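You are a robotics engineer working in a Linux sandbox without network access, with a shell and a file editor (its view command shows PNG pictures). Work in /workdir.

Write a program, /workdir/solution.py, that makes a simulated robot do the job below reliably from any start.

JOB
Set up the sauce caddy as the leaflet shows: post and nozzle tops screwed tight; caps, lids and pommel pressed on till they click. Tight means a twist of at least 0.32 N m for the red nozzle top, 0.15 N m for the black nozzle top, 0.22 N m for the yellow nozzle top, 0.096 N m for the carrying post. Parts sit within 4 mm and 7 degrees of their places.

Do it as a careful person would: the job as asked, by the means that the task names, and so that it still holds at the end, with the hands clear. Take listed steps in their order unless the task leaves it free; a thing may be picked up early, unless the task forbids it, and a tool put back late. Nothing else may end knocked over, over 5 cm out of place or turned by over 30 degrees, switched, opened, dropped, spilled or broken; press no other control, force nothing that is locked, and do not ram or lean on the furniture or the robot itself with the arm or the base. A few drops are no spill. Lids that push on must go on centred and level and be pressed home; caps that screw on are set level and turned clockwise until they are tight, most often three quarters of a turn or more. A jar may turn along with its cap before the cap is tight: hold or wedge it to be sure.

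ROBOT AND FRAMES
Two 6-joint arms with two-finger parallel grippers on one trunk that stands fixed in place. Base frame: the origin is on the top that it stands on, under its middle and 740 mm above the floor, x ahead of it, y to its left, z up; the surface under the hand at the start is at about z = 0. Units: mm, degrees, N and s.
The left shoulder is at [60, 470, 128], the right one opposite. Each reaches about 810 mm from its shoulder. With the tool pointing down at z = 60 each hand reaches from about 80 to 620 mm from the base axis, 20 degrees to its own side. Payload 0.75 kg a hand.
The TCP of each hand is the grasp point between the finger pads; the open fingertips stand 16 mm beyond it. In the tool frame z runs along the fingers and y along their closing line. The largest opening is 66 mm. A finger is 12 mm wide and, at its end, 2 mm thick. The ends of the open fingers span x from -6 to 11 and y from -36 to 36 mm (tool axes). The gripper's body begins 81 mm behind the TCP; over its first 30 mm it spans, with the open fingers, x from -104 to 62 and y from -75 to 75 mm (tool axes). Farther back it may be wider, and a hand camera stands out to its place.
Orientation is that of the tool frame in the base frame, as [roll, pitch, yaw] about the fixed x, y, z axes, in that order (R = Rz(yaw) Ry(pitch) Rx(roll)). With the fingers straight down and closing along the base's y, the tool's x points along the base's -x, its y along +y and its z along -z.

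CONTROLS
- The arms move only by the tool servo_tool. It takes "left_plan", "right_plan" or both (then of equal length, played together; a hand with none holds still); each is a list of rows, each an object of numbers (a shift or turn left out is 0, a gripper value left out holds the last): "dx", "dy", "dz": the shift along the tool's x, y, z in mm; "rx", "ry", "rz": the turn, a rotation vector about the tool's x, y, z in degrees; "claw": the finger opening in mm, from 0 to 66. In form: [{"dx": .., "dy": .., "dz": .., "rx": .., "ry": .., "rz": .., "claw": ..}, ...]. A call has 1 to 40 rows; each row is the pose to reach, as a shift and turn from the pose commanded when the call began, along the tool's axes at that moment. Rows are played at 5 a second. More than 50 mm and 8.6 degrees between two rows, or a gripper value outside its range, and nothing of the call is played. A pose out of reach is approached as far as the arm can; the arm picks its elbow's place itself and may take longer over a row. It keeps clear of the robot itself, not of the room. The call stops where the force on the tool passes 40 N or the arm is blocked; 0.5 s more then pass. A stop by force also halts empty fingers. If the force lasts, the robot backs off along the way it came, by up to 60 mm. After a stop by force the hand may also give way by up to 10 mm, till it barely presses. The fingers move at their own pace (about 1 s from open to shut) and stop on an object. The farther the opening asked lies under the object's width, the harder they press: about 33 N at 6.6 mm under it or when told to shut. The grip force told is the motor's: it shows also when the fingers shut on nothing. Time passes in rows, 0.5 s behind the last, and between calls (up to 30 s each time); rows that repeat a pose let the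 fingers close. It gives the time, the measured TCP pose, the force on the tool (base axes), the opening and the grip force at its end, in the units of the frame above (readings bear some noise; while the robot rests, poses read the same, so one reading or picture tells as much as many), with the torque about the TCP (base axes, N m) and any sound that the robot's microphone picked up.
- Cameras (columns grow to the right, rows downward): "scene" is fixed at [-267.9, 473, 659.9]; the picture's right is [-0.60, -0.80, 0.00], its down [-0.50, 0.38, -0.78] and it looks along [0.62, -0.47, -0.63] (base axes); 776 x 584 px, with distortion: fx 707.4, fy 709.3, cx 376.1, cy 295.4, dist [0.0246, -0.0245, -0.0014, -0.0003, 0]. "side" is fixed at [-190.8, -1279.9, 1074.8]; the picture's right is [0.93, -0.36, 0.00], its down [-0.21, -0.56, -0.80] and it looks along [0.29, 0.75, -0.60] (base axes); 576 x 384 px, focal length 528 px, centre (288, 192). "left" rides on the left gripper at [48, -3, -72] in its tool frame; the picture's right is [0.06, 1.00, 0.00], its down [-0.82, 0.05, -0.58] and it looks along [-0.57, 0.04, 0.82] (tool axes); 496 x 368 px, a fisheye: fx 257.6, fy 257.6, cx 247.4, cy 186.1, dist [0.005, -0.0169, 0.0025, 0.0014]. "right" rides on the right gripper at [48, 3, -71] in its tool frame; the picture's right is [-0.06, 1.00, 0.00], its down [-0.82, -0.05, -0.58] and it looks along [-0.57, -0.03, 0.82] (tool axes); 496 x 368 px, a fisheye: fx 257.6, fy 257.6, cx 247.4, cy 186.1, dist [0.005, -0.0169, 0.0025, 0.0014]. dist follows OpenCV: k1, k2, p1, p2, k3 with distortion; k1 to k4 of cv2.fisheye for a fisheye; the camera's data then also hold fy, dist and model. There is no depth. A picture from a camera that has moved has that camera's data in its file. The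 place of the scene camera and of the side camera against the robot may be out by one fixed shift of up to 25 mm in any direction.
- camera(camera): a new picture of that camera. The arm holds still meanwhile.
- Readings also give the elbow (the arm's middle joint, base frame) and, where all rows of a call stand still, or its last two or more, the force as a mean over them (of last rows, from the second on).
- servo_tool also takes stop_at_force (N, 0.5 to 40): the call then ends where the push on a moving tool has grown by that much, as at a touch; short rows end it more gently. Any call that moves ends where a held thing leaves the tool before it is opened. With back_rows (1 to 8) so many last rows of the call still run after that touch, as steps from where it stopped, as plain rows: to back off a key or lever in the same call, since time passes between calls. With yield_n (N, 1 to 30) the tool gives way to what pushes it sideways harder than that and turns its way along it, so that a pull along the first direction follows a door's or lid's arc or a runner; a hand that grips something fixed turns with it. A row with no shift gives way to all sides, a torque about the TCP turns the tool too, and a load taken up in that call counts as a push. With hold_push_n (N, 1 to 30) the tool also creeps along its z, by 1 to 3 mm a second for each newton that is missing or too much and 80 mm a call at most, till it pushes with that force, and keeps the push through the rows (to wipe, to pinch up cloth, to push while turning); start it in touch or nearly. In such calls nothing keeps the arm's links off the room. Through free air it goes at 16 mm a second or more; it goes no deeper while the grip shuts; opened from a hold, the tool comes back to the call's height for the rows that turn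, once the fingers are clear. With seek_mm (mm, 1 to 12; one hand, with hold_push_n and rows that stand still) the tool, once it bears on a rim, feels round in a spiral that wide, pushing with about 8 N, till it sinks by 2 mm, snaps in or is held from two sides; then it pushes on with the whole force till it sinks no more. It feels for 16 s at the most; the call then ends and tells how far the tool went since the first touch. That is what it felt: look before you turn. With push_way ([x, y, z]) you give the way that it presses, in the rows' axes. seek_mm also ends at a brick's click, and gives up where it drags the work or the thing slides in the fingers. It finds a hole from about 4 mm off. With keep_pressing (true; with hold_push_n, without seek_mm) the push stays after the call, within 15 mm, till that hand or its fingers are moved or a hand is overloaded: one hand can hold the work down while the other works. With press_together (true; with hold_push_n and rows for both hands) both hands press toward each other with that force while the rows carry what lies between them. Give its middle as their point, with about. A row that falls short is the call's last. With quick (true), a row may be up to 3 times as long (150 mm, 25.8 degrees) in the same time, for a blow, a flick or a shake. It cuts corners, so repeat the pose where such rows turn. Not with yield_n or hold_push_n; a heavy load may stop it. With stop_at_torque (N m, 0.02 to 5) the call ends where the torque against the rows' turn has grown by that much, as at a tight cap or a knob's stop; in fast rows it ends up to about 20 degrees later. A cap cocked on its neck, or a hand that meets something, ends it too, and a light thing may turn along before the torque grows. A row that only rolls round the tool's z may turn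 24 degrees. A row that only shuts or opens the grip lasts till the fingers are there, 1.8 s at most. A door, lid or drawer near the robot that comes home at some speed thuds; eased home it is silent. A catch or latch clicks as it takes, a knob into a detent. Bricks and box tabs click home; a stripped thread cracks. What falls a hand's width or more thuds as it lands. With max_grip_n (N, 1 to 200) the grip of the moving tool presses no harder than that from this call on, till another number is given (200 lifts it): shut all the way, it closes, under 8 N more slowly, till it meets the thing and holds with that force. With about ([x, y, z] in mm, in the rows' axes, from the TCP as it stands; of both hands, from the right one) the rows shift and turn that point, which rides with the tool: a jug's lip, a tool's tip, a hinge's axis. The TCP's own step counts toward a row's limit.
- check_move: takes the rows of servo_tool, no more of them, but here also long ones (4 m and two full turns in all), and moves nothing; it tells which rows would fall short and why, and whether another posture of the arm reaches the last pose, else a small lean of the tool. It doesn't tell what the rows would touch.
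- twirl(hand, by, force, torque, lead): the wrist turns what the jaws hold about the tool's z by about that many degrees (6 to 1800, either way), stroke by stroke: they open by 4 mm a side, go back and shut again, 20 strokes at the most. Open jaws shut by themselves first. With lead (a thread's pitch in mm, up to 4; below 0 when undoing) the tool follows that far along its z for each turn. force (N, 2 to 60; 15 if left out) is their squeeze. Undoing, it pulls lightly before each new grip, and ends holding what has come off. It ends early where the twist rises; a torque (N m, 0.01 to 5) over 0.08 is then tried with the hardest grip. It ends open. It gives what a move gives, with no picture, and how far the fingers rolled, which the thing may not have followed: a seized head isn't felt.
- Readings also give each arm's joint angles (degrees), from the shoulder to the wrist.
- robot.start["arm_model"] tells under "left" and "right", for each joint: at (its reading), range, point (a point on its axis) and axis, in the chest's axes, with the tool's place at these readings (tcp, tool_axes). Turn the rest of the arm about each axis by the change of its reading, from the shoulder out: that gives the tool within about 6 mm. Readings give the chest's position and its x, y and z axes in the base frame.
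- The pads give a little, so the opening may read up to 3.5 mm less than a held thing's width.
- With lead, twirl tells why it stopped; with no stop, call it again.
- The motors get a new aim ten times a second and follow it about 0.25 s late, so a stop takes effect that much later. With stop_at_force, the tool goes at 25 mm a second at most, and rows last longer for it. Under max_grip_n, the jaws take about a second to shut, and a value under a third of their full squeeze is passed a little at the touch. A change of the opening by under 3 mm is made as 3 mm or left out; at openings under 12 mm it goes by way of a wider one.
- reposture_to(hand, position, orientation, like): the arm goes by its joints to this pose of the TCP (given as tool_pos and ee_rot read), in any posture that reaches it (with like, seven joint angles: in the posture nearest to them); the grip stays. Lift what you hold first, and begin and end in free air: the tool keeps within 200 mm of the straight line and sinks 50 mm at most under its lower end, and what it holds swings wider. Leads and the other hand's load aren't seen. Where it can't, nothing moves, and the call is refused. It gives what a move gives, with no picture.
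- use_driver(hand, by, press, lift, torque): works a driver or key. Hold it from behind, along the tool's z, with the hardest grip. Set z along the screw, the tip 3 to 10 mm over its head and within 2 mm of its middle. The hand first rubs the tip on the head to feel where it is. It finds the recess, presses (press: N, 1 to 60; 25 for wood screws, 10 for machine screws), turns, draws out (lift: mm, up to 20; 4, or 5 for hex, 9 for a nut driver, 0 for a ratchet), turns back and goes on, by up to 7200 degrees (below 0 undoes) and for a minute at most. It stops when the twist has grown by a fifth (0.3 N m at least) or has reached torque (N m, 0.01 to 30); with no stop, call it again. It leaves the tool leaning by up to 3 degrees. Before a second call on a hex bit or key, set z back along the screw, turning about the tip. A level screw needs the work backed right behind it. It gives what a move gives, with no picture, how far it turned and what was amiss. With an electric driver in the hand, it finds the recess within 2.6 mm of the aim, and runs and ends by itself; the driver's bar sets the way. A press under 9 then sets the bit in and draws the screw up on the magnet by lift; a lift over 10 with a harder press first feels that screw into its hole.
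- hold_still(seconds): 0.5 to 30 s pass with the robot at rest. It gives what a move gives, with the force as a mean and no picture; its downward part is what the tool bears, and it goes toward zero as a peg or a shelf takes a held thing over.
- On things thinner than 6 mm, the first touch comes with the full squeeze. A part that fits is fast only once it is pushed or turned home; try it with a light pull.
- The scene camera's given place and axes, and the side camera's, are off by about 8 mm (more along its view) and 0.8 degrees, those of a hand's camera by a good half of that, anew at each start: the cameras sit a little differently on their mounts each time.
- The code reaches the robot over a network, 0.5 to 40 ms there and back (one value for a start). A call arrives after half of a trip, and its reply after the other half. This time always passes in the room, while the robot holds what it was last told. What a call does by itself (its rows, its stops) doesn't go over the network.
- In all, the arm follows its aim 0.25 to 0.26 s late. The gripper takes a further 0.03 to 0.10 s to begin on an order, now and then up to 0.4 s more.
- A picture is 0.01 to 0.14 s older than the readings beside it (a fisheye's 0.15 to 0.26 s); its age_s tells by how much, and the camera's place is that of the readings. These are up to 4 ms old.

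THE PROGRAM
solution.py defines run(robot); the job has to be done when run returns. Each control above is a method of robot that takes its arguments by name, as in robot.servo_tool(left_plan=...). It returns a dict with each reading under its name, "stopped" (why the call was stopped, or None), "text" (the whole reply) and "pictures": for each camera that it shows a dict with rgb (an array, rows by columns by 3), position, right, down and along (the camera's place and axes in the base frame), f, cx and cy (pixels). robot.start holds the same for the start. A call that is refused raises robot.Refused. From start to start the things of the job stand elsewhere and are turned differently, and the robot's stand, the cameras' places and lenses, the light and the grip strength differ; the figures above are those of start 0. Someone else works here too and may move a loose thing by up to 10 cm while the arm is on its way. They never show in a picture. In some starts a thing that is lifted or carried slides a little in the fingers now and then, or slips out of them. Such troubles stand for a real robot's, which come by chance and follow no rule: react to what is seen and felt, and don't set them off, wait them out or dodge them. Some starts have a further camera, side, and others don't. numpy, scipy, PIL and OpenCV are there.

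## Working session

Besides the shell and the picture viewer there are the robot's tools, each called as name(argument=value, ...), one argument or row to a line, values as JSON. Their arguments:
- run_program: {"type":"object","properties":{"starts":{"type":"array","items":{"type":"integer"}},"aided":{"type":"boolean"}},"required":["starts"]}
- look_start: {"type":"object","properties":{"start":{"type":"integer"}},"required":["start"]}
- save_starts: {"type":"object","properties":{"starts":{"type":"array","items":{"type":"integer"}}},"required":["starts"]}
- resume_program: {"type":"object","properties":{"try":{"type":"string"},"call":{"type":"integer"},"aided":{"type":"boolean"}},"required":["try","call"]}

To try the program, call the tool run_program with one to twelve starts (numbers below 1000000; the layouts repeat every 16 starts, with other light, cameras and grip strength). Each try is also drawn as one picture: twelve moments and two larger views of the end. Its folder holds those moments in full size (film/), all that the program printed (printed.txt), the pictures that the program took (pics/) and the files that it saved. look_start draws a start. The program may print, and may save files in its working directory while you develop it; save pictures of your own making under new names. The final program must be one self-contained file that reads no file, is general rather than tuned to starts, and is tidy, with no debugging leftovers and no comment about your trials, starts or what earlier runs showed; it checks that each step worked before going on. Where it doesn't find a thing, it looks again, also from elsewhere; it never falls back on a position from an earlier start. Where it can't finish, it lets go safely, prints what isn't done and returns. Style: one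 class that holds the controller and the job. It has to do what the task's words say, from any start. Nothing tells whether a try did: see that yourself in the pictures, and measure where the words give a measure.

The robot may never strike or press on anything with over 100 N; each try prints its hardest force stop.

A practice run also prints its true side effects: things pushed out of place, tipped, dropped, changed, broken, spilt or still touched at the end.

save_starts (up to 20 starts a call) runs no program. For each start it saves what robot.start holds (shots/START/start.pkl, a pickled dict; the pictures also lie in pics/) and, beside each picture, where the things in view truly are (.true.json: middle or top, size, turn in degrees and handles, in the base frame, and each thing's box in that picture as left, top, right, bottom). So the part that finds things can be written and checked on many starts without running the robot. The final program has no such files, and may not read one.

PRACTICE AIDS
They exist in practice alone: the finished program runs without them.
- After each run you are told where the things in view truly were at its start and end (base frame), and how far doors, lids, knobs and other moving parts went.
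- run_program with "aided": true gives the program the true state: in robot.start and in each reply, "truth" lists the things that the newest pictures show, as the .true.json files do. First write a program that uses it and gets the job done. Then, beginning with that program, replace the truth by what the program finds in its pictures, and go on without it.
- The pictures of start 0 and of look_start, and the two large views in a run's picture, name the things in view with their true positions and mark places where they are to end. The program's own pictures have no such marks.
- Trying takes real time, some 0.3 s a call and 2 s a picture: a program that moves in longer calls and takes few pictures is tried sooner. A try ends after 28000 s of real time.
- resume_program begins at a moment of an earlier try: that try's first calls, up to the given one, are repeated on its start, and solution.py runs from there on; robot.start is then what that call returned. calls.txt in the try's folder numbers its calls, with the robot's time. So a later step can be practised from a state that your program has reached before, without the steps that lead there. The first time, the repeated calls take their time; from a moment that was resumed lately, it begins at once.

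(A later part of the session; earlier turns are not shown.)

```bash
cd /workdir; cat src/f_steps.py
```

```text
from e_job import *

TIGHT = {'post': 0.096, 'red nozzle': 0.32, 'black nozzle': 0.15, 'yellow nozzle': 0.22}
# How high over the foot of its carrier each kind of part sits, once it is home.
SEAT = {'nozzle': 102, 'cap': 30, 'lid': 35, 'pommel': 158}
# For each kind of part, the heights over its place at which it would catch on a rim and at
# which it is surely past that rim, and how far off the middle it may be.
ENTRY = {'post': (11, 6, 2.5), 'bottle': (28, 23, 2.0), 'nozzle': (12, 8.5, 1.2), 'cap': (14, 9, 1.2),
         'pot': (14, 9, 1.5), 'lid': (9, 6.5, 1.2), 'spoon': (30, 23, 1.5), 'pommel': (13, 8, 1.2)}
SPOON_LEANS = [(lean, lean) for lean in (24, 36, 48, 56, 64)]


def canted(ring, way, angle):
    """The pose of a bottle that is tipped in its ring, over the edge of its foot."""
    foot = ring - min(2.5, angle / 2.5) * way + RADIUS['bottle'] * np.sin(np.radians(angle)) * EZ
    return pose(foot, about(np.cross(EZ, way), angle))


class Job(Handle):
    # ------------------------------------------------------------ setting parts on their places

    def place_of(self, part):
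        if part.carrier is None:
            return carry(self.plate, np.array([part.place]))[0]
        return self.parts[part.carrier].frame[:3, 3] + SEAT[part.kind] * EZ

    def sight(self, part, view):
        """Corrects where, seen from above, a part and those under it stand on the caddy."""
        trials = pose(level_grid(5, 1)) @ part.frame
        rough = best_trial(part, trials, [view], [self.usable(view, part)])[1]
        score, frame = self.best_fit(part, view, [part.frame, rough], [1, 1, 0.1, 0.01, 0.01, 0.01])
        if score > 0.5:
            shift = pose((frame - part.frame)[:3, 3] * [1, 1, 0])
            for other in self.standing_about():
                if other is part or other.placed and level_distance(middle(other), frame[:3, 3]) < 15:
                    other.frame = shift @ other.frame
        return score

    def lookout(self, hand, part, over):
        """A pose near over from which the held part leaves the top of its carrier in plain view."""
        shifts = (level_grid(75, 25) + np.array([0, 20, 45, 75])[:, None, None] * EZ).reshape(-1, 3)
        tools, mount = pose(shifts) @ over, self.arms[hand].mount
        top = carry(inverse(tools @ mount), self.place_of(part)[None])[:, 0]
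        held = (inverse(mount) @ part.in_hand)[:3, 3]
        overlap = (24 / top[:, 2] + RADIUS[part.kind] / held[2]
                   - level_distance(top / top[:, 2:], held / held[2]))
        astray = abs(top[:, 1] / top[:, 2] + 0.33) - 0.2
        costs = 40 * (np.maximum(overlap, 0) + np.maximum(astray, 0)) + np.linalg.norm(shifts, axis=1) / 25
        return tools[(costs + self.rate(hand, tools, self.gap(hand), self.load(hand))).argmin()]

    def size_up(self, hand, part, over):
        """Measures the held part, and its carrier, and brings the tool to the pose over."""
        carrier = None if part.carrier == 'post' else self.parts.get(part.carrier)
        self.travel(hand, over if carrier is None else self.lookout(hand, part, over))
        view = self.look(hand)
        self.check_hold(hand, view)
        if carrier is not None:
            if self.sight(carrier, view) < 0.3:
                raise Trouble(f'the {carrier.name} is not in its place')
            self.travel(hand, over, rest=0)

    def insert(self, part):
        """Takes a part and lowers it toward its place till its foot has got past the rim there.

        Where it lands on the rim, it is tried next where the opening then most likely is.
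        Gives the hand and the tool's pose at which the part would be home.
        """
        rim, entered, play = ENTRY[part.kind]
        hand, goal = self.fetch(part, self.place_of(part), SPOON_LEANS if part.kind == 'spoon' else LEANS)
        offsets = level_grid(3 * play, play / 3)
        chances = (1 + np.sum(offsets ** 2, axis=1) / play ** 2) ** -2.5

        def fits(spots):
            return np.exp(-(level_distance(spots[..., None, :], offsets) / play) ** 4)

        def tool_at(offset):
            return pose(self.place_of(part) + offset, goal[:3, :3]) @ inverse(part.in_hand)

        self.clicked = False
            if tried % 3 == 0:
                self.size_up(hand, part, tool_at((rim + 14) * EZ))
            offset = offsets[(fits(offsets) @ chances).argmax()]
            tool, foot = tool_at(offset), part.in_hand[:3, 3]
            self.settle(hand, raised(tool, rim + 5), foot, within=(0.6, 0.6, 2), tries=7)
            self.slide(hand, raised(tool, entered - 3), 5, free=False, rest=1)
            miss = self.miss(hand, tool, foot)
            print('   entered', offset, miss)
            if miss[2] < entered:
                return hand, pose(miss * [1, 1, 0]) @ tool
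            chances *= 1 - 0.85 * fits(offset + miss)
            self.slide(hand, raised(tool, rim + 12), rest=1)
        raise Trouble(f'the {part.name} does not go in')

    def come_off(self, hand, part, rise):
        """Draws the open fingers up off a part on the caddy, and checks that it stays there.

        They first dip a little, which frees a fingertip that has caught in the part's wall.
        """
        tool = self.tool(hand)
        for dip in (6, 10):
            self.slide(hand, raised(tool, -dip), 4, free=False, rest=1)
            self.slide(hand, raised(tool, rise), rest=1)
            if self.sight(part, self.look(hand)) > 0.38:
                return
        raise Trouble(f'the {part.name} does not sit in its place')

    def stand_in(self, part):
        """Stands a bottle or pot in its ring, or a spoon in its socket."""
        hand, tool = self.insert(part)
        self.slide(hand, raised(tool, -1.5), 6, free=False)
        print('   down', self.miss(hand, tool, part.in_hand[:3, 3]))
        self.release(hand, pose(self.place_of(part), (tool @ part.in_hand)[:3, :3]))
        self.refit(part, self.look(hand), 5)
        part.placed = True

    def set_on_thread(self, part):
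        hand, tool = self.insert(part)
        self.slide(hand, raised(tool, 3 if part.kind == 'nozzle' else -1), 3, free=False)
        print('   down', self.miss(hand, tool, part.in_hand[:3, 3]))
        self.let_go(hand, pose(self.place_of(part) + 5 * EZ * (part.kind == 'nozzle')))
        part.placed = True

    def press(self, hand, tool):
        """Pushes harder and harder, with the tool over this pose, till something clicks."""
        for force in (6, 11, 16, 21, 26, 31, 36):
            print('   press', force, self.miss(hand, tool), self.now[hand + '_force'], self.clicked)
            if self.clicked:
                break
            self.bear(hand, raised(tool, self.miss(hand, tool)[2]), -force * EZ, rest=2)

    def press_on(self, part):
        """Sets a cap, lid or pommel on its carrier and presses it with the fingers round it."""
        hand, tool = self.insert(part)
        self.slide(hand, raised(tool, 1), 3, free=False)
        self.press(hand, tool)
        self.let_go(hand, pose(self.place_of(part)))
        part.placed = True
        self.come_off(hand, part, 22)
        if not self.clicked:
            raise Trouble(f'the {part.name} did not click')

    def press_from_above(self, part):
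        """Presses a part that sits on its carrier home with the shut fingertips."""
        top = part.frame[:3, 3] + HEIGHT[part.kind] * EZ
        tools = pose(top, facing(*(a.ravel() for a in np.meshgrid(YAWS, (0, 12, -12, 24))))) @ pose(-16.5 * EZ)
        ignore = [other for other in self.standing_about() if level_distance(middle(other), top) < 15]
        costs = {hand: self.rate(hand, tools, 0, ignore=ignore) + 30 * np.hypot(*tools[:, :2, 2].T)
                 for hand in SIDE}
        hand = min(SIDE, key=lambda h: costs[h].min())
        tool = tools[costs[hand].argmin()]
        self.travel(hand, raised(tool, 25), claw=OPEN)
        self.claw(hand, 0, max_grip_n=200)
        self.settle(hand, raised(tool, 9), 16 * EZ, within=(0.8, 0.8, 2))
        self.clicked = False
        self.slide(hand, tool, 3, free=False)
        self.press(hand, tool)
        self.slide(hand, raised(tool, 30), claw=OPEN)
        if not self.clicked:
            raise Trouble(f'the {part.name} did not click')

    # ------------------------------------------------------------ screwing

    def around(self, part, height, yaw):
        """Upright tool poses whose pads are at this height of an upright part."""
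        return pose(part.frame[:3, 3] + height * EZ, facing(yaw)) @ pose(-PAD)

    def reach_round(self, part, height):
        """Brings the open hand that has most room for turning round a part."""
        tools, gap = self.around(part, height, YAWS), GRIP_WIDTH[part.kind] + 12
        costs = {hand: np.minimum(self.rate(hand, tools, gap, ignore=[part]), 99) for hand in SIDE}
        hand = min(SIDE, key=lambda h: costs[h].mean() + 2 * self.arms[h].parked)
        tool = tools[(costs[hand] + 2 * self.effort(hand, tools)).argmin()]
        if np.linalg.norm(self.miss(hand, tool)) > 15:
            within_reach = joint_room(self.joints_for(hand, raised(tool, 15))) > 0
            self.travel(hand, raised(tool, 15 * within_reach), claw=opening_for(part.kind))
        self.settle(hand, tool, within=(1.5, 1.5, 3), tries=3)
        return hand

    def regrip(self, hand, part, height, rolled, squeeze):
        """Opens the fingers a little, rolls them to this angle, and grips the part again."""
        tool = self.around(part, height, heading(-self.tool(hand)[:3, 0]))
        self.bear(hand, tool, 0 * EZ, claw=GRIP_WIDTH[part.kind] + 12, rest=2)
        self.roll(hand, rolled - self.rolled(hand), 24)
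        tool = self.around(part, height, heading(-self.tool(hand)[:3, 0]))
        self.settle(hand, tool, within=(0.8, 0.8, 1.8), tries=4)
        if abs(self.claw(hand, 0, max_grip_n=squeeze) - GRIP_WIDTH[part.kind] + 1.5) > 3:
            raise Trouble(f'the {part.name} is not between the fingers')

    def stroke(self, hand, part, height, squeeze, push, torque):
        """Turns a part clockwise as far as the wrist goes; tells whether it ran freely."""
        self.regrip(hand, part, height, -145, squeeze)
        if push:
            self.bear(hand, self.tool(hand), -push * EZ)
        return self.roll(hand, 145 - self.rolled(hand), 12, stop_at_torque=torque)

    def tighten(self, hand, part, steps):
        """Turns the gripped part on in small steps; tells whether it got tight."""
        twists, wanted = [0.0], 1.25 * TIGHT[part.name] + 0.07
        for _ in range(steps):
            self.roll(hand, 4, 4, rest=3)
            twists.append(self.twist(hand))
            if np.mean(twists[-2:]) > wanted and len(twists) > 2:
                self.roll(hand, 4, 4, rest=3)
                print('   twists', np.round(100 * np.array(twists + [self.twist(hand)])))
                return True
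        print('   twists', np.round(100 * np.array(twists)))
        return False

    def screw_post(self, post):
        hand = self.reach_round(post, 115)
        for _ in range(9):
            if not self.stroke(hand, post, 115, 15, 0, 0.1):
                self.regrip(hand, post, 115, min(self.rolled(hand), 40), 200)
                if self.tighten(hand, post, 20):
                    self.claw(hand, opening_for('post'))
                    return
        raise Trouble('the post does not get tight')

    def wedging(self, hand, nozzle, bottle, ring):
        """The way to cant a bottle, and the grip on its top, that leave most room for turning."""
        inward = unit((shoulder(hand) - self.arms[hand].model[14:] - ring) * [1, 1, 0])
        grips = pose((SEAT['nozzle'] + 8) * EZ, facing(YAWS)) @ pose(-PAD)
        load, choices = (nozzle, pose(PAD + 8 * EZ, DOWN)), []
        for way in about(EZ, YAWS)[..., 0]:
            costs = np.max([self.rate(hand, canted(ring, way, angle) @ grips, 40, load, [bottle])
                            for angle in (0, 9, 18)], axis=0)
            costs = np.max([np.roll(costs, k) for k in range(5)], axis=0) + 0.01 * costs
            choices.append((costs.min() - 3 * way @ inward, way, grips[costs.argmin()]))
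        cost, way, grip = min(choices, key=first)
        if np.isinf(cost):
            raise Trouble(f'there is no room to wedge the {bottle.name}')
        return way, grip

    def tighten_wedged(self, hand, nozzle, bottle):
        """Cants the bottle till it jams in its ring, tightens its top, and sets it upright again."""
        ring = self.place_of(bottle)
        way, grip = self.wedging(hand, nozzle, bottle, ring)
        self.regrip(hand, nozzle, 8, -SIDE[hand] * self.joints_for(hand, pose(ring) @ grip)[5], 200)
        self.slide(hand, canted(ring, way, 11) @ grip, 5, free=False)
        for angle in (12.5, 14.5):
            self.bear(hand, canted(ring, way, angle) @ grip, 4 * way - 4 * EZ, rest=1)
            print('   cant', angle, self.miss(hand, canted(ring, way, angle) @ grip), way)
            tight = self.tighten(hand, nozzle, 7)
            tool = about(np.cross(EZ, way), -angle) @ self.tool(hand)[:3, :3]
            grip = inverse(pose(ring)) @ self.around(nozzle, 8, heading(-tool[:, 0]))
            if tight:
                break
        self.slide(hand, raised(pose(ring) @ grip, 2), 5, free=False)
        self.slide(hand, raised(pose(ring) @ grip, -1), 3, free=False)
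        return tight

    def screw_nozzle(self, nozzle):
        """Runs a top down under a push that keeps its bottle still, then tightens it."""
        bottle = self.parts[nozzle.carrier]
        bottle.frame = pose(self.place_of(bottle))
        nozzle.frame = pose(self.place_of(nozzle) + 5 * EZ)
        hand = self.reach_round(nozzle, 8)
        for count in range(7):
            free = self.stroke(hand, nozzle, 8, 200, 12, 0.15)
            nozzle.frame = pose(self.place_of(nozzle) + max(0, 3 - 2 * count) * EZ)
            if (count >= 2 or not free) and self.tighten_wedged(hand, nozzle, bottle):
                self.bear(hand, self.tool(hand), 0 * EZ, claw=opening_for('nozzle'), rest=3)
                nozzle.frame = pose(self.place_of(nozzle))
                self.come_off(hand, nozzle, 18)
                return
        raise Trouble(f'the {nozzle.name} does not get tight')

    # ------------------------------------------------------------ the job

    def mount(self, part):
        if part.kind in ('post', 'nozzle'):
            if not part.placed:
                self.set_on_thread(part)
            (self.screw_post if part.kind == 'post' else self.screw_nozzle)(part)
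        elif part.carrier is not None:
            (self.press_from_above if part.placed else self.press_on)(part)
        elif not part.placed:
            self.stand_in(part)
        part.done = True

    def put_aside(self, hand):
        """Sets the held part down on a free spot, lying or standing as it is."""
        part = self.arms[hand].held
        frame = self.tool(hand) @ part.in_hand
        axis = np.sign(frame[2, 2]) * EZ if abs(frame[2, 2]) > 0.5 else unit(frame[:3, 2] * [1, 1, 0])
        axes = about(EZ, YAWS) @ swing(frame[:3, 2], axis) @ frame[:3, :3]
        lowest = (np.vstack(BODIES[part.kind]) @ axes[0, 2]).min()
        tools = np.vstack([pose(spot - lowest * EZ - HEIGHT[part.kind] / 2 * axes[:, :, 2] * [1, 1, 0], axes)
                           for spot in self.free_spots(part, 120 * SIDE[hand], 8)]) @ inverse(part.in_hand)
        costs = self.rate(hand, tools, opening_for(part.kind)) + self.effort(hand, tools)
        self.slide(hand, raised(self.tool(hand), 25))
        self.set_down(hand, tools[(costs + self.whim * self.dice.random(len(costs))).argmin()])

    def free_hands(self):
        """Leaves both hands empty, open and clear of what they worked on."""
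        for hand, arm in self.arms.items():
            if arm.held is not None:
                self.put_aside(hand)
            elif not arm.parked:
                if arm.adrift:
                    self.bear(hand, self.tool(hand), 0 * EZ)
                if self.clearance(hand, self.joints(hand)[None], self.gap(hand))[0] < 4:
                    self.bear(hand, self.tool(hand), 0 * EZ, claw=min(OPEN, self.gap(hand) + 18), rest=3)
                    backs = self.tool(hand) @ pose(np.array([-30 * EZ, -15 * EZ, 30 * EX, 0 * EZ]))
                    self.slide(hand, backs[self.rate(hand, backs, self.gap(hand)).argmin()])

    def recover(self, part):
        """Frees the hands and finds out where the part has got to."""
        self.free_hands()
        if part.frame is not None and part.carrier in (None, *self.done()):
            place = self.place_of(part)
            if level_distance(part.frame[:3, 3], place) < 25:
                last, part.frame, part.placed = part.frame, pose(place + 2 * EZ), True
                if self.sight(part, self.look_from(self.viewpoint(middle(part), 170, slant=25))) > 0.5:
                    part.frame = raised(part.frame, -2)
                    return
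                part.frame, part.placed = last, False
        self.find(part)

    def persist(self, step, part, attempts):
        """Does a step on a part; where that goes wrong, again and in other ways."""
        for attempt in range(attempts):
            self.whim = 3.0 * attempt
            try:
                if attempt or part.frame is None:
                    self.recover(part)
                return step(part)
            except Trouble as trouble:
                print(f'{part.name}: {trouble}')
        with contextlib.suppress(Trouble):
            self.free_hands()

    def done(self):
        return [part.name for part in self.parts.values() if part.done]

    def work(self):
        """Does the job; gives the names of the parts that it could not put on."""
        self.survey()
        for part in 2 * list(self.parts.values()):
            if part.done or part.carrier not in (None, *self.done()):
                continue
            if part.kind in ('post', 'bottle'):
                for low in self.parts.values():
                    if low.kind in ('nozzle', 'cap') and not low.placed:
                        self.persist(self.prepare, low, 3)
            self.persist(self.mount, part, 6)
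        for hand in SIDE:
            self.park(hand)
        return [part.name for part in self.parts.values() if not part.done]
```

```bash
cd /workdir; cat src/c_sense.py
```

```text
from b_vision import *
# ---------------------------------------------------------------- the robot and its job

# An arm's model: joint offsets, sag at shoulder and elbow, camera mount, origin of the caddy.
MODEL_GUESS = np.array([0, 0, 0, 0, 0, 0, 0.04, 0.04, 0, 0, 0, 0, 0, 0, 280, -30, 0])
MODEL_SPREAD = np.array([0.8, 0.4, 0.4, 2.5, 2, 2.5, 0.1, 0.15, 6, 6, 6, 0.4, 0.4, 0.4, 200, 200, 1.5])
POSE_NOISE = np.diag(np.array([0.35, 0.35, 0.35, 0.07, 0.07, 0.07]) ** 2)
MOUNT_NOISE = np.diag(np.array([0.2, 0.2, 0.2, 0.1, 0.1, 0.15]) ** 2)


def softened(weight, noise):
    return np.linalg.solve(np.eye(6) + weight @ noise, weight)


def joint_errors(model, q):
    errors = np.broadcast_to(model[:6], q.shape).copy()
    fore = np.sin(np.radians(q[..., 1] + q[..., 2]))
    errors[..., 1] += model[6] * (np.sin(np.radians(q[..., 1] + 11)) + fore) / 1.5
    errors[..., 2] += model[7] * fore
    return errors


SAUCES = {'yellow': -40, 'black': 40, 'red': 120}
RELISHES = {'green': 120, 'orange': 40, 'blue': -40}
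SPOONS = {'first': ((150, 15), (-55, -118)), 'second': ((150, 65), (0, -118)),
          'third': ((150, 115), (55, -118))}
POST_STAND = (150, -55)
# The rings, sockets and stud on the plate, and the holders on the tray: x, y, radius, top.
FIXTURES = np.array([(50, y, 28.7, 43) for y in SAUCES.values()]
                    + [(-50, y, 29.5, 29) for y in RELISHES.values()]
                    + [(*socket, 8.5, 45) for _, socket in SPOONS.values()] + [(0, 0, 3, 27)])
HOLDERS = [(*holder, 9, 31) for holder, _ in SPOONS.values()] + [(*POST_STAND, 3, 22)]
# The feet of the arms and of the camera pole, in the base frame.
FEET = [(60, 470, 112, 75), (60, -470, 112, 75), (0, 0, 52, 100)]
POLE = np.array([(0, 0, 60), (-200, 0, 690.0)])
LEAFLET_EDGE = 235
LYING = about(EZ, np.arange(0, 360, 30.0))[..., 0]


def first(pair):
    return pair[0]


class Sense:
    def __init__(self, robot):
        self.robot, self.now = robot, robot.start
        self.arms = {hand: SimpleNamespace(model=MODEL_GUESS.copy(), mount=None, fingers=None,
                                           sights=[], aim=self.reading(hand), adrift=True,
                                           drift=np.zeros(6), way=np.zeros(6), held=None,
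                                           parked=True) for hand in SIDE}
        self.parts = {}
        self.gains = {hand: np.ones(3) for hand in SIDE}
        self.plate, self.clicked = np.eye(4), False
        self.dice, self.whim = np.random.default_rng(0), 0.0
        self.add_part('post', 'grey', place=(0, 0, 18), frame=pose([*POST_STAND, TRAY_FLOOR]))
        for colour, y in SAUCES.items():
            self.add_part(f'{colour} bottle', colour, place=(50, y, PLATE_TOP))
        for kind, carrier in (('nozzle', 'bottle'), ('cap', 'nozzle')):
            for colour in SAUCES:
                self.add_part(f'{colour} {kind}', colour, carrier=f'{colour} {carrier}')
        for colour, y in RELISHES.items():
            self.add_part(f'{colour} pot', colour, place=(-50, y, PLATE_TOP))
        for colour in RELISHES:
            self.add_part(f'{colour} lid', colour, carrier=f'{colour} pot')
        for name, (holder, socket) in SPOONS.items():
            self.add_part(f'{name} spoon', 'grey', place=(*socket, PLATE_TOP),
                          frame=pose([*holder, TRAY_FLOOR]))
        self.add_part('pommel', 'brown', carrier='post')

    def add_part(self, name, colour, place=None, carrier=None, frame=None):
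        """Notes a part, in the leaflet's order; it belongs on a place of the plate or on a carrier."""
        self.parts[name] = SimpleNamespace(name=name, kind=name.split()[-1], colour=colour,
                                           place=place, carrier=carrier, frame=frame, in_hand=None,
                                           missed_at=[], sure=False, placed=False, done=False)

    def standing_about(self, *except_for):
        """The parts whose places are known and that no hand holds."""
        return [part for part in self.parts.values() if part.frame is not None
                and part.in_hand is None and not any(part is other for other in except_for)]

    def fixtures(self):
        on_plate = FIXTURES.copy()
        on_plate[:, :2] = carry(self.plate, FIXTURES[:, :3])[:, :2]
        return np.vstack([on_plate, HOLDERS])

    # ------------------------------------------------------------ readings and calibration

    def reading(self, hand):
        rotation = Rotation.from_euler('xyz', self.now[hand + '_ee_rot'], degrees=True)
        return pose(self.now[hand + '_tool_pos'], rotation.as_matrix())

    def joints(self, hand):
        return backward(hand, self.reading(hand))

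    def gap(self, hand):
        return self.now[hand + '_finger_gap']

    def modelled(self, hand, q, model):
        return pose(-model[14:]) @ forward(hand, q + joint_errors(model, q))

    def tool(self, hand):
        """Where the tool truly is."""
        return self.modelled(hand, self.joints(hand), self.arms[hand].model)

    def joints_for(self, hand, frames):
        """The joint readings at which the tool truly is at these poses."""
        arm = self.arms[hand]
        q = backward(hand, pose(arm.model[14:]) @ frames)
        return q - joint_errors(arm.model, q)

    def calibrate(self, hand):
        """Fits the arm's model to all camera poses that were measured so far."""
        arm = self.arms[hand]
        q, cameras, weights = (np.array(column) for column in zip(*arm.sights))
        weights = np.concatenate([weights, [arm.fingers[1]]])

        def misfit(model):
            mount = nudged(arm.mount, model[8:14])
            return np.vstack([twist_between(cameras, self.modelled(hand, q, model) @ mount),
                              twist_between(arm.fingers[0], mount)])

        prior = np.diag(1 / MODEL_SPREAD ** 2)
        for step in range(4):
            error = misfit(arm.model)
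            slopes = np.stack([misfit(arm.model + 0.01 * e) - error for e in np.eye(17)], -1) / 0.01
            size = np.einsum('ni,nij,nj->n', error, weights, error)
            trust = 1 / (1 + size / 12) if step else np.ones(len(size))
            weighted = np.swapaxes(slopes, 1, 2) @ weights * trust[:, None, None]
            pull = (weighted @ error[..., None]).sum(0)[:, 0] + prior @ (arm.model - MODEL_GUESS)
            arm.model = arm.model - np.linalg.solve((weighted @ slopes).sum(0) + prior, pull)

    def snap(self, hand):
        """A picture of a hand's camera, in the tool's frame."""
        arm = self.arms[hand]
        shot = self.robot.camera(camera=hand)['pictures'][hand]
        view = SimpleNamespace(rgb=shot['rgb'], hand=hand, gap=self.gap(hand), masks={},
                               focus=np.array([shot['f'], shot['fy']]),
                               centre=np.array([shot['cx'], shot['cy']]),
                               lens=np.append(np.flip(shot['dist']), 1))
        axes = np.array([shot['right'], shot['down'], shot['along']]).T
        camera = pose(shot['position'], Rotation.from_matrix(axes).as_matrix())
        if arm.mount is None:
            arm.mount = inverse(self.reading(hand)) @ camera
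        if len(arm.sights) == 0:
            mount, weight = fit_mount(view, arm.mount)
            arm.fingers = mount, softened(weight, MOUNT_NOISE)
            arm.model[8:14] = twist_between(arm.mount, mount)
        view.q = backward(hand, camera @ inverse(arm.mount))
        view.camera = nudged(arm.mount, arm.model[8:14])
        rows, columns = np.indices(view.rgb.shape[:2])
        rim = np.hypot(columns - view.centre[0], rows - view.centre[1]) > 262
        rim[:2] = rim[-2:] = rim[:, :2] = rim[:, -2:] = True
        view.free = np.uint8(~rim & (silhouette(view, finger_bodies(view.gap), 2) == 0))
        return view

    def place_view(self, view):
        arm = self.arms[view.hand]
        view.tool = self.modelled(view.hand, view.q, arm.model)
        view.camera = view.tool @ nudged(arm.mount, arm.model[8:14])

    def follow_plate(self, view, usable):
        """Notes how far the caddy, with all that stands on it, has slid on the tray."""
        spread = [0.5, 0.5, 0.6, 0.1, 0.1, 0.1, 1, 1, 0.35]
        plate, _, _ = fit_camera(view, usable, self.plate, spread, (10, 7, 5, 4, 3))
        for part in self.standing_about():
            if part.placed:
                part.frame = plate @ inverse(self.plate) @ part.frame
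        self.plate = plate

    def look(self, hand):
        """Takes a picture and improves the calibration with the tray and plate in it."""
        arm, view = self.arms[hand], self.snap(hand)
        self.place_view(view)
        things = [b for part in self.standing_about() for b in bodies(part)] + self.held_bodies(view)
        usable = view.free & (1 - silhouette(view, things, 3))
        if not arm.sights:
            view.camera = pose(search_tray(view)) @ view.camera
            spread, reaches, needed = [30, 30, 8, 3, 3, 3], (25, 25, 20, 20, 15, 15, 10, 10), 140
        elif len(arm.sights) < 4:
            spread, reaches, needed = [5, 5, 3, 1, 1, 1], (16, 16, 12, 10), 60
        else:
            spread, reaches, needed = [2, 2, 2, 0.5, 0.5, 0.5], (), 30
        if self.parts['post'].placed:
            self.follow_plate(view, usable)
        _, weight, view.agree = fit_camera(view, usable, self.plate, spread + [1e-3] * 3,
                                           reaches + (7, 5, 4, 3, 3))
        if view.agree >= needed:
            arm.sights.append((view.q, view.camera, softened(weight, POSE_NOISE)))
            self.calibrate(hand)
        self.place_view(view)
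        bare = silhouette(view, [TRAY]) & usable & (1 - silhouette(view, [carry(self.plate, PLATE)], 4))
        if np.count_nonzero(bare) > 3000 and view.agree >= needed:
            tray = np.median(view.rgb[bare > 0], axis=0)
            gain = TRAY_COLOUR / tray
            if tray.max() > 245:
                gain = self.gains[hand] / self.gains[hand][2] * gain[2]
            self.gains[hand] = gain
        view.gain = self.gains[hand]
        return view

    # ------------------------------------------------------------ finding things

    def held_bodies(self, view):
        part = self.arms[view.hand].held
        return [] if part is None else bodies(part, view.tool @ part.in_hand)

    def usable(self, view, part):
        """The pixels where no other known thing hides the part or could be taken for it."""
        if part.in_hand is not None:
            alike = [b for other in self.standing_about() if other.colour == part.colour for b in bodies(other)]
            return view.free & (1 - silhouette(view, alike, 1))
        eye, hiding = view.camera[:3, 3], self.held_bodies(view)
        distance = np.inf if part.frame is None else np.linalg.norm(middle(part) - eye)
        for other in self.standing_about(part):
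            alike = other.colour == part.colour or part.colour in ('black', 'brown')
            if alike or np.linalg.norm(middle(other) - eye) < distance and other.kind != 'spoon':
                hiding += bodies(other)
        if part.colour == 'black':
            origin = self.arms[view.hand].model[14:]
            hiding += [lathe((r, 0), (r, top)) + [x, y, 0] - origin for x, y, r, top in FEET]
            elbow = arm_points(view.hand, view.q)[0]
            for a, b, r in ((*POLE, 24), (shoulder(view.hand), elbow, 50),
                            (shoulder(view.hand) - 90 * EZ, shoulder(view.hand), 62),
                            (shoulder(view.hand) - [190, 0, 90], shoulder(view.hand) - 90 * EZ, 62)):
                joints = np.linspace(a, b, 4) - origin
                hiding += [np.vstack([r * BALL + c, r * BALL + d]) for c, d in zip(joints, joints[1:])]
            hiding += [lathe((6, 20), (6, top)) + [x, y, 0] for x, y, r, top in self.fixtures() if r < 10]
        return view.free & (1 - silhouette(view, hiding, 1))

    def search(self, part, views, spots, toppled=False):
        """The best resting pose for a part in these views, and how well it agrees with them."""
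        usables, found = [self.usable(view, part) for view in views], [(0.0, None)]
        spots = spots[(spots[:, 0] < TRAY[-1, 0]) | (abs(spots[:, 1]) > LEAFLET_EDGE)]
        families = [[EZ, *LYING[:6]]] if part.kind == 'cap' else [[EZ], LYING][:1 + toppled]
        for k, axes in enumerate(families):
            for frame in likely_poses(part, views, usables, spots, axes):
                score, frame = self.search_near(part, views, usables, frame, [frame[:3, 2]], 9.0)
                doubted = any(np.linalg.norm(middle(part, frame) - spot) < 15 for spot in part.missed_at)
                found.append((score - 0.08 * k - 0.2 * doubted, frame))
        return max(found, key=first)

    def search_near(self, part, views, usables, frame, axes, radius):
        """The same within a radius around a pose."""
        if part.colour == 'black':
            views = [shaded(view, bodies(part, frame), usable) for view, usable in zip(views, usables)]
        spots = middle(part, frame) + level_grid(radius, 1.5)
        rough = [best_trial(part, resting(part.kind, spots, axis), views, usables) for axis in axes]
        found = []
        for _, frame in sorted(rough, key=first)[-3:]:
            spread = [20, 20, 0.15, 0.01, 0.01, 30 if abs(frame[2, 2]) < 0.7 else 0.01]
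            frame, share = fit_part(part, frame, views, usables, spread)
            found.append(((agreement(part, frame, views, usables) + share) / 2, frame))
        return max(found, key=first)
```

```bash
cd /workdir; cat src/b_vision.py
```

```text
from a_geo import *
# ---------------------------------------------------------------- shapes

CIRCLE = about(EZ, np.arange(0, 360, 9.0))[..., 0]


def lathe(*profile):
    """Corners of a convex body of revolution, from (radius, height) pairs."""
    return np.vstack([radius * CIRCLE + height * EZ for radius, height in profile])


def block(low, high):
    return np.array(np.meshgrid(*zip(low, high)), float).reshape(3, -1).T


BALL = lathe((0.5, -0.9), (1, -0.35), (1, 0.35), (0.5, 0.9))[::3]
TRAY = block((-99.8, -385.0, 2.6), (189.9, 394.7, 11.6))
PLATE = block((-84.7, -146.6, 14), (84.7, 156.7, 14))
TRAY_FLOOR, PLATE_TOP = 9.0, 15.0

# Each kind of part: its convex pieces as (radius, height) profiles.
PROFILES = {
    'post': [[(9, 0), (9, 158)], [(4.7, 158), (4.7, 170), (3.7, 171)]],
    'bottle': [[(22, 0), (23.8, 1.5), (23.8, 90), (16.3, 98.6)], [(15.8, 98), (15.8, 114)]],
    'nozzle': [[(19.6, 0), (19.9, 14.7), (18.2, 16)], [(7.9, 15.3), (3.8, 27.8)],
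               [(3.8, 27.8), (3.8, 40.6), (2.4, 44)]],
    'cap': [[(7, 0), (7, 16), (5.5, 18)]],
    'pot': [[(24.6, 0), (24.9, 44)]],
    'lid': [[(28.2, 0), (28.5, 10.6), (26.7, 12)]],
    'spoon': [[(3.7, 0), (3.7, 70)], [(2, 67.5), (7.4, 71.5), (11, 80), (11, 88), (7.4, 96.5), (2, 101)]],
    'pommel': [[(12.8, 0), (12.8, 14)], [(13, 14), (18.7, 18.3), (18.9, 27.7), (13.3, 32.8)]]}
BODIES = {kind: [lathe(*piece) for piece in pieces] for kind, pieces in PROFILES.items()}
BODIES['spoon'][1][:, 0] = BODIES['spoon'][1][:, 0] / 3 - 1.5
HEIGHT = {kind: pieces[-1][-1][1] for kind, pieces in PROFILES.items()}
RADIUS = {kind: max(r for piece in pieces for r, _ in piece) for kind, pieces in PROFILES.items()}

# Each colour: the mix of red, green and blue that shows its edges; hue, saturation, value.
COLOURS = {
    'red': ((1, -1.1, 0), (-20, 15), (0.38, 1), (25, 999)),
    'orange': ((1, -1.1, 0), (13, 32), (0.45, 1), (40, 999)),
    'brown': ((1, -1.25, 0), (18, 36), (0.36, 0.75), (40, 175)),
    'yellow': ((0.39, 0.39, -1), (33, 54), (0.45, 1), (25, 999)),
    'green': ((-0.94, 1, 0), (72, 170), (0.22, 1), (15, 999)),
    'blue': ((-1, 0, 1), (195, 245), (0.12, 1), (20, 190)),
    'black': ((-1 / 6, -1 / 6, -1 / 6), (-60, 300), (0, 0.5), (0, 92)),
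    'grey': ((0.2, 0.2, 0.4), (-60, 300), (0, 0.3), (60, 999))}
TRAY_COLOUR = np.array([210.0, 198.0, 160.0])


def skin(kind, step, stride):
    """Points all over a part."""
    return np.vstack([lathe(*np.linspace(a, b, 2 + int(b[1] - a[1]) // step))[::stride]
                      for piece in PROFILES[kind] for a, b in zip(piece, piece[1:])])


def floor_at(points):
    """Height of the table, tray or plate under points."""
    height, x, y = 0.0, points[..., 0], points[..., 1]
    for (low, *_, high), top in ((TRAY, TRAY_FLOOR), (PLATE, PLATE_TOP)):
        height = np.where((x > low[0]) & (x < high[0]) & (y > low[1]) & (y < high[1]), top, height)
    return height


def middle(part, frame=None):
    return carry(part.frame if frame is None else frame, HEIGHT[part.kind] / 2 * EZ[None])[0]


def bodies(part, frame=None):
    return [carry(part.frame if frame is None else frame, b) for b in BODIES[part.kind]]


def upright(axis):
    """The axes of a part whose z is axis and whose y is level."""
    heading = np.degrees(np.arctan2(axis[1], axis[0]))
    return about(EZ, heading) @ about(EY, np.degrees(np.arccos(np.clip(axis[2], -1, 1))))


def resting(kind, spots, axis):
    """Poses of a part that rests on the floor, its middle over spots and its axis as given."""
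    rotation = upright(axis)
    corners = (np.vstack(BODIES[kind]) - HEIGHT[kind] / 2 * EZ) @ rotation.T
    height = floor_at(spots) - corners[:, 2].min()
    return pose(spots * [1, 1, 0] + height[..., None] * EZ - HEIGHT[kind] / 2 * axis, rotation)


# Outline of the +y finger as its camera sees it, with the jaws shut: start, end, samples.
FINGER_EDGES = [((15.29, 17.61, -20), (8.44, 2.56, 14.2), 16),
                ((3.38, 0.0, 15.74), (0.07, 0.0, 15.64), 6),
                ((-2.54, 0.22, 12.97), (-25.58, 6.67, -50), 24)]
FINGER_BODY = [np.array([(8, 1.5, 17), (5, 0, 16), (-1.6, 0, 16), (-30, 7.5, -62), (-30, 30, -62),
                         (20, 28, -44), (20, 5, -44)], float),
               block((-30, 7.5, -75), (30, 32, -44))]


# ---------------------------------------------------------------- pictures

def project(view, points):
    """Pixels of points in a fisheye view."""
    c = (points - view.camera[:3, 3]) @ view.camera[:3, :3]
    radius = np.hypot(c[..., 0], c[..., 1]) + 1e-9
    angle = np.arctan2(radius, c[..., 2])
    bent = angle * np.polyval(view.lens, np.minimum(angle, 1.4) ** 2)
    return view.centre + view.focus * c[..., :2] * (bent / radius)[..., None]


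def sample(image, pixels, smooth=False):
    """Values of an image at pixels; zero outside of it."""
    flat = pixels.reshape(-1, 2).astype(np.float32)
    grid = np.resize(flat, (len(flat) // 1000 + 1, 1000, 2))
    values = cv2.remap(image, grid, None, cv2.INTER_LINEAR if smooth else cv2.INTER_NEAREST)
    return values.ravel()[:len(flat)].reshape(pixels.shape[:-1])


def outline(view, corners, step=3.0):
    """Points on the outline of a convex body, about step pixels apart, and their tangents."""
    rays = unit(corners - view.camera[:3, 3])
    below = (rays[:, 2] < -0.02).all()
    frame = swing(EZ, unit(np.array([1e-3, 0, -1])) if below else unit(rays.mean(0)))
    local = rays @ frame
    if local[:, 2].min() < 0.015:
        return np.zeros((0, 3)), np.zeros((0, 3))
    flat = (1000 * local[:, :2] / local[:, 2:]).astype(np.float32)
    first = cv2.convexHull(flat, returnPoints=False)[:, 0]
    second = np.roll(first, -1)
    lengths = np.linalg.norm(rays[first] - rays[second], axis=1) * view.focus[0]
    ends = np.cumsum(lengths)
    along = np.arange(step / 2, ends[-1], step)
    side = np.searchsorted(ends, along)
    a, b = corners[first[side]], corners[second[side]]
    share = 1 - (ends[side] - along) / lengths[side]
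    near, far = (np.linalg.norm(end - view.camera[:3, 3], axis=1) for end in (a, b))
    share = share * near / (share * near + (1 - share) * far)
    return a + (b - a) * share[:, None], unit(b - a)


def silhouette(view, bodies, grow=0):
    """Mask of the pixels that convex bodies cover."""
    mask = np.zeros(view.rgb.shape[:2], np.uint8)
    for corners in bodies:
        points = outline(view, corners, 2.0)[0]
        points = points[unit(points - view.camera[:3, 3]) @ view.camera[:3, 2] > -0.3]
        if len(points) > 2:
            cv2.fillPoly(mask, [np.round(16 * project(view, points)).astype(np.int32)], 1, shift=4)
    return cv2.dilate(mask, np.ones((2 * grow + 1,) * 2, np.uint8))


def find_edges(view, points, tangents, image, usable, reach, contrast, either=False):
    """Looks across an outline for the place where the image falls off, or either falls or rises.

    Gives the points whose edge was found, how far outside it lies in pixels, and by how many
    pixels a shift of the point would move it outward.
    """
    if not len(points):
        return np.zeros((0, 3)), np.zeros(0), np.zeros((0, 3))
    pixels = project(view, points)
    slopes = np.stack([project(view, points + 0.05 * e) - pixels for e in np.eye(3)], -1) / 0.05
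    normals = unit((slopes @ tangents[..., None])[..., 0])[:, ::-1] * [1, -1]
    steps = np.arange(-reach - 2, reach + 2.01, 0.5)
    across = pixels[:, None] + steps[:, None] * normals[:, None]
    kernel = np.array([[1, 1, 1, 0.6, 0, -0.6, -1, -1, -1]]) / 3.6
    fall = cv2.filter2D(sample(image, across, True), -1, kernel)[:, 4:-4]
    seen = sample(usable, across) > 0
    fall, steps = (abs(fall) if either else fall) * (seen[:, :-8] & seen[:, 8:]), steps[4:-4]
    peak = np.zeros_like(fall, bool)
    peak[:, 1:-1] = (fall[:, 1:-1] >= fall[:, :-2]) & (fall[:, 1:-1] >= fall[:, 2:])
    best = np.argmax(peak * fall * np.exp(-0.35 * (steps / reach) ** 2), 1).clip(1, len(steps) - 2)
    rows = np.arange(len(best))
    a, b, c = (fall[rows, best + k] for k in (-1, 0, 1))
    offsets = steps[best] + 0.25 * np.clip((a - c) / (a - 2 * b + c - 1e-9), -2, 2)
    found = peak[rows, best] & (b > contrast) & (a > 0) & (c > 0)
    return points[found], offsets[found], (normals[:, None] @ slopes)[found, 0]


def edge_equations(edges, pivot, spread):
    """Robust normal equations for the twist about pivot that lays outlines on their edges."""
    points, offsets, slopes = (np.concatenate(column) for column in zip(*edges))
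    jacobian = np.hstack([slopes, np.radians(np.cross(points - pivot, slopes))])
    trust = 1 / (1 + (offsets / spread) ** 2) ** 2
    weighted = jacobian.T * trust / spread ** 2
    return weighted @ jacobian, weighted @ offsets, int((abs(offsets) < 1).sum())


def channel(view, mix):
    return cv2.GaussianBlur(view.rgb.astype(np.float32) @ np.float32(mix), (0, 0), 0.5)


YELLOWNESS, DARKNESS = np.array([0.5, 0.5, -1]), np.array([-1, -1, -1]) / 6


def finger_outline(gap):
    points, tangents = [], []
    for side in (1, -1):
        for start, end, count in FINGER_EDGES:
            points.append((np.linspace(start, end, count) + gap / 2 * EY) * [1, side, 1])
            tangents.append(np.tile(unit(np.subtract(start, end)) * [side, 1, side], (count, 1)))
    return np.vstack(points), np.vstack(tangents)


def finger_bodies(gap):
    return [(corners + gap / 2 * EY) * [1, side, 1] for corners in FINGER_BODY for side in (1, -1)]


def fit_mount(view, mount):
    """Camera pose in the tool frame, and its information, from the outline of the fingers."""
    view = SimpleNamespace(**{**vars(view), 'camera': mount})
    dark, usable = channel(view, DARKNESS), np.ones(view.rgb.shape[:2], np.uint8)
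    points, tangents = finger_outline(view.gap)
    along = unit(project(view, points + tangents) - project(view, points))
    outward = 4 * along[:, ::-1] * [1, -1]
    shifts = np.mgrid[-20:20.1:1.5, -20:20.1:1.5, -15:15.1:3].reshape(3, -1).T @ mount[:3, :3].T
    pixels = project(view, points - shifts[:, None])
    fall = sample(dark, pixels - outward) - sample(dark, pixels + outward)
    view.camera = pose(shifts[np.clip(fall, -10, 25).sum(1).argmax()]) @ mount
    prior = np.diag(1 / np.array([8, 8, 8, 0.4, 0.4, 0.4]) ** 2)
    for reach in (10, 8, 6, 4, 3, 3):
        edges = [find_edges(view, points, tangents, dark, usable, reach, 10)]
        weight, pull, _ = edge_equations(edges, view.camera[:3, 3], reach / 4)
        pull = -pull + prior @ twist_between(view.camera, mount)
        view.camera = nudged(view.camera, np.linalg.solve(weight + prior, pull))
    return view.camera, weight


def search_tray(view):
    """The level shift of the camera that lays the tray's pattern best on the picture."""
    cell, reach = 5.0, 36
    x, y = np.meshgrid(np.arange(-330, 420, cell), np.arange(-630, 630, cell), indexing='ij')
    pixels = project(view, np.stack([x, y, np.full_like(x, TRAY_FLOOR)], -1))
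    tint = channel(view, YELLOWNESS) / (channel(view, -2 * DARKNESS) + 30)
    seen = sample(view.free, pixels) > 0
    tint = sample(tint, pixels)
    tint = np.clip(tint, *np.percentile(tint[seen], [15, 92]))
    tint = (tint - tint[seen].mean()) * seen
    inside = [(x > b[0, 0]) & (x < b[-1, 0]) & (y > b[0, 1]) & (y < b[-1, 1]) for b in (TRAY, PLATE)]
    pattern = np.float32(inside[0] & ~inside[1])[reach:-reach, reach:-reach]
    match = cv2.matchTemplate(np.float32(tint), pattern, cv2.TM_CCORR)
    return -cell * np.append(np.array(np.unravel_index(match.argmax(), match.shape)) - reach, 0)


def fit_camera(view, usable, plate, spread, reaches):
    """Moves the view's camera, and the caddy's plate, till tray and plate lie on their edges.

    spread tells how far the camera may shift and turn, and the plate slide and turn. Gives the
    plate's pose, the information that the edges hold on the camera, and how many of them agree.
    """
    yellow, starts = channel(view, YELLOWNESS), (view.camera, plate)
    prior, level = np.diag(1 / np.square(spread)), np.eye(6)[:, [0, 1, 5]]
    for reach in reaches:
        eye, sliding = view.camera[:3, 3], level.copy()
        sliding[:3, 2] = np.radians(np.cross(EZ, eye - plate[:3, 3]))
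        weight, pull, agree = np.zeros((9, 9)), np.zeros(9), 0
        for body, sign, share in ((TRAY, 1, 0), (carry(plate, PLATE), -1, 1)):
            edges = find_edges(view, *outline(view, body, 4.0), sign * yellow, usable, reach, 7)
            own_weight, own_pull, count = edge_equations([edges], eye, reach / 4)
            effect = np.hstack([-np.eye(6), share * sliding])
            weight += effect.T @ own_weight @ effect
            pull, agree = pull + effect.T @ own_pull, agree + count
        back = np.append(twist_between(view.camera, starts[0]), twist_between(plate, starts[1]) @ level)
        step = np.linalg.solve(weight + prior, pull + prior @ back)
        view.camera, plate = nudged(view.camera, step[:6]), nudged(plate, level @ step[6:])
    return plate, weight[:6, :6], agree


def colour_mask(view, colour):
    if colour not in view.masks:
        smooth = cv2.GaussianBlur(view.rgb, (0, 0), 0.7) * np.float32(view.gain)
        view.hsv = cv2.cvtColor(smooth, cv2.COLOR_RGB2HSV)
        view.hsv[..., 0] = (view.hsv[..., 0] + 60) % 360 - 60
        low, high = np.array(COLOURS[colour][1:]).T
        view.masks[colour] = np.uint8(((view.hsv >= low) & (view.hsv <= high)).all(-1))
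    return view.masks[colour]


def shaded(view, pieces, usable):
    """A copy of the view in which black means dark for the light that falls around these bodies."""
    black, shape = colour_mask(view, 'black'), silhouette(view, pieces)
    light, wide = view.hsv[..., 2], cv2.dilate(shape, np.ones((25, 25), np.uint8))
    inside, around = light[(wide & usable & black) > 0], light[((wide - shape) & usable) > 0]
    if len(inside) > 20 and len(around) > 20:
        black = black & (light < 0.45 * np.percentile(inside, 20) + 0.55 * np.median(around))
    return SimpleNamespace(**{**vars(view), 'masks': {'black': black}})


def agreement(part, frame, views, usables):
    """How well a part at this pose explains the patch of its colour: 1 at best."""
    hits, counts, size = np.zeros(2), np.zeros(2), 0
    for view, usable in zip(views, usables):
        shape, colour = silhouette(view, bodies(part, frame)), colour_mask(view, part.colour)
        inner = cv2.erode(shape, np.ones((3, 3), np.uint8))
        near, far = (cv2.dilate(shape, np.ones((k, k), np.uint8)) for k in (3, 9))
        for k, zone in enumerate((inner & usable, (far - near) & usable)):
            hits[k] += np.count_nonzero(zone & colour)
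            counts[k] += np.count_nonzero(zone)
        size += np.count_nonzero(inner)
    inside, around = hits / (counts + 5)
    return (inside - around) * min(1.0, 4 * counts[0] / (size + 1))


def outer_outline(view, pieces, step):
    """The outline of several convex pieces together."""
    outlines = []
    for k, piece in enumerate(pieces):
        points, tangents = outline(view, piece, step)
        outer = sample(silhouette(view, pieces[:k] + pieces[k + 1:]), project(view, points)) == 0
        outlines.append((points[outer], tangents[outer]))
    return [np.vstack(column) for column in zip(*outlines)]


def best_trial(part, trials, views, usables, doubts=0.0):
    """Of poses that lie close together, the one whose outline best encloses the part's colour."""
    central = np.linalg.norm(trials - trials.mean(0), axis=(1, 2)).argmin()
    frame, scores = trials[central], np.zeros(len(trials)) - doubts
    for view, usable in zip(views, usables):
        points, tangents = outer_outline(view, bodies(part, frame), 3.0)
        if len(points) > 8:
            chosen = np.linspace(0, len(points) - 1, min(len(points), 70)).astype(int)
            points, rays = points[chosen], points[chosen] - view.camera[:3, 3]
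            pixel = np.linalg.norm(rays, axis=1)[:, None] / view.focus[0]
            outward = unit(np.cross(tangents[chosen], rays)) * np.maximum(0.9, 1.2 * pixel)
            vote = np.float32(usable) * (np.float32(colour_mask(view, part.colour)) * 2 - 1)
            for out in (-2.5, -1, 1, 2.5):
                probes = carry(trials @ inverse(frame), points + out * outward)
                scores -= np.sign(out) * sample(vote, project(view, probes)).mean(1) / 4
    return scores.max(), trials[scores.argmax()]


def fit_part(part, frame, views, usables, spread, axes=np.eye(3), reaches=(6, 4, 3, 3), pivot=None):
    """The pose near frame that lays the part's outline on its edges, and the share that agrees.

    spread tells how far it may shift along and turn about the given axes.
    """
    both = np.kron(np.eye(2), axes)
    prior = both @ np.diag(1 / np.square(spread)) @ both.T
    images = [channel(view, COLOURS[part.colour][0] * view.gain) for view in views]
    offset = pose(EZ * HEIGHT[part.kind] / 2 if pivot is None else pivot)
    start = centre = frame @ offset
    for reach in reaches:
        pieces, edges, seen = bodies(part, centre @ inverse(offset)), [], 0
        for view, image, usable in zip(views, images, usables):
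            points, tangents = outer_outline(view, pieces, 2.5)
            edges.append(find_edges(view, points, tangents, image, usable, reach, 7,
                                    part.colour == 'grey'))
            seen += np.count_nonzero(sample(cv2.erode(usable, np.ones((5, 5))), project(view, points)))
        weight, pull, agree = edge_equations(edges, centre[:3, 3], reach / 4)
        pull = pull + prior @ twist_between(centre, start)
        centre = nudged(centre, np.linalg.solve(weight + prior, pull))
    return centre @ inverse(offset), agree / (seen + 5)


def near_end(frame, view):
    """Of a cap's end that faces the camera: its outward direction, how squarely it is seen, and
    how light its middle is beside its brim."""
    eye, centre = view.camera[:3, 3], carry(frame, HEIGHT['cap'] / 2 * EZ[None])[0]
    outward = frame[:3, 2] * np.sign(frame[:3, 2] @ (eye - centre))
    end = centre + HEIGHT['cap'] / 2 * outward
    light = view.rgb.max(-1) + np.float32(2)
    rings = (level_grid(1, 1)[:, None] + radius * CIRCLE for radius in (1.8, 5.2))
    inner, brim = (sample(light, project(view, end + ring @ frame[:3, :3].T), True) for ring in rings)
    return outward, outward @ unit(eye - end), min(inner.mean(1) / (np.percentile(brim, 35, axis=1) + 0.1))


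def likely_poses(part, views, usables, spots, axes, count=4):
    """The resting poses, over spots, at which most of the part lies on its colour."""
    hull = skin(part.kind, 30, 11)
    hull = hull[np.hypot(hull[:, 0], hull[:, 1]) > 0.6 * RADIUS[part.kind]]
    hull = (hull - hull.mean(0)) * 0.88 + hull.mean(0)
    votes = [np.float32(usable) * (np.float32(colour_mask(view, part.colour)) * 2 - 1)
             for view, usable in zip(views, usables)]
    scores, frames = [], []
    for axis in axes:
        trials = resting(part.kind, spots, axis)
        cores = carry(trials, hull.mean(0)[None])[:, 0]
        trials = trials[sum(sample(vote, project(view, cores))
                            for view, vote in zip(views, votes)) > 0]
        points = carry(trials, hull)
        scores.append(sum(sample(vote, project(view, points)).mean(-1)
                          for view, vote in zip(views, votes)))
        frames.append(trials)
    scores, frames, best = np.concatenate(scores), np.concatenate(frames), []
    centres = carry(frames, hull.mean(0)[None])[:, 0]
    while len(best) < count and len(scores) and scores.max() > 0:
        top = scores.argmax()
        best.append(frames[top])
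        scores[np.linalg.norm(centres - centres[top], axis=1) < 1.5 * RADIUS[part.kind] + 5] = 0
    return best
```

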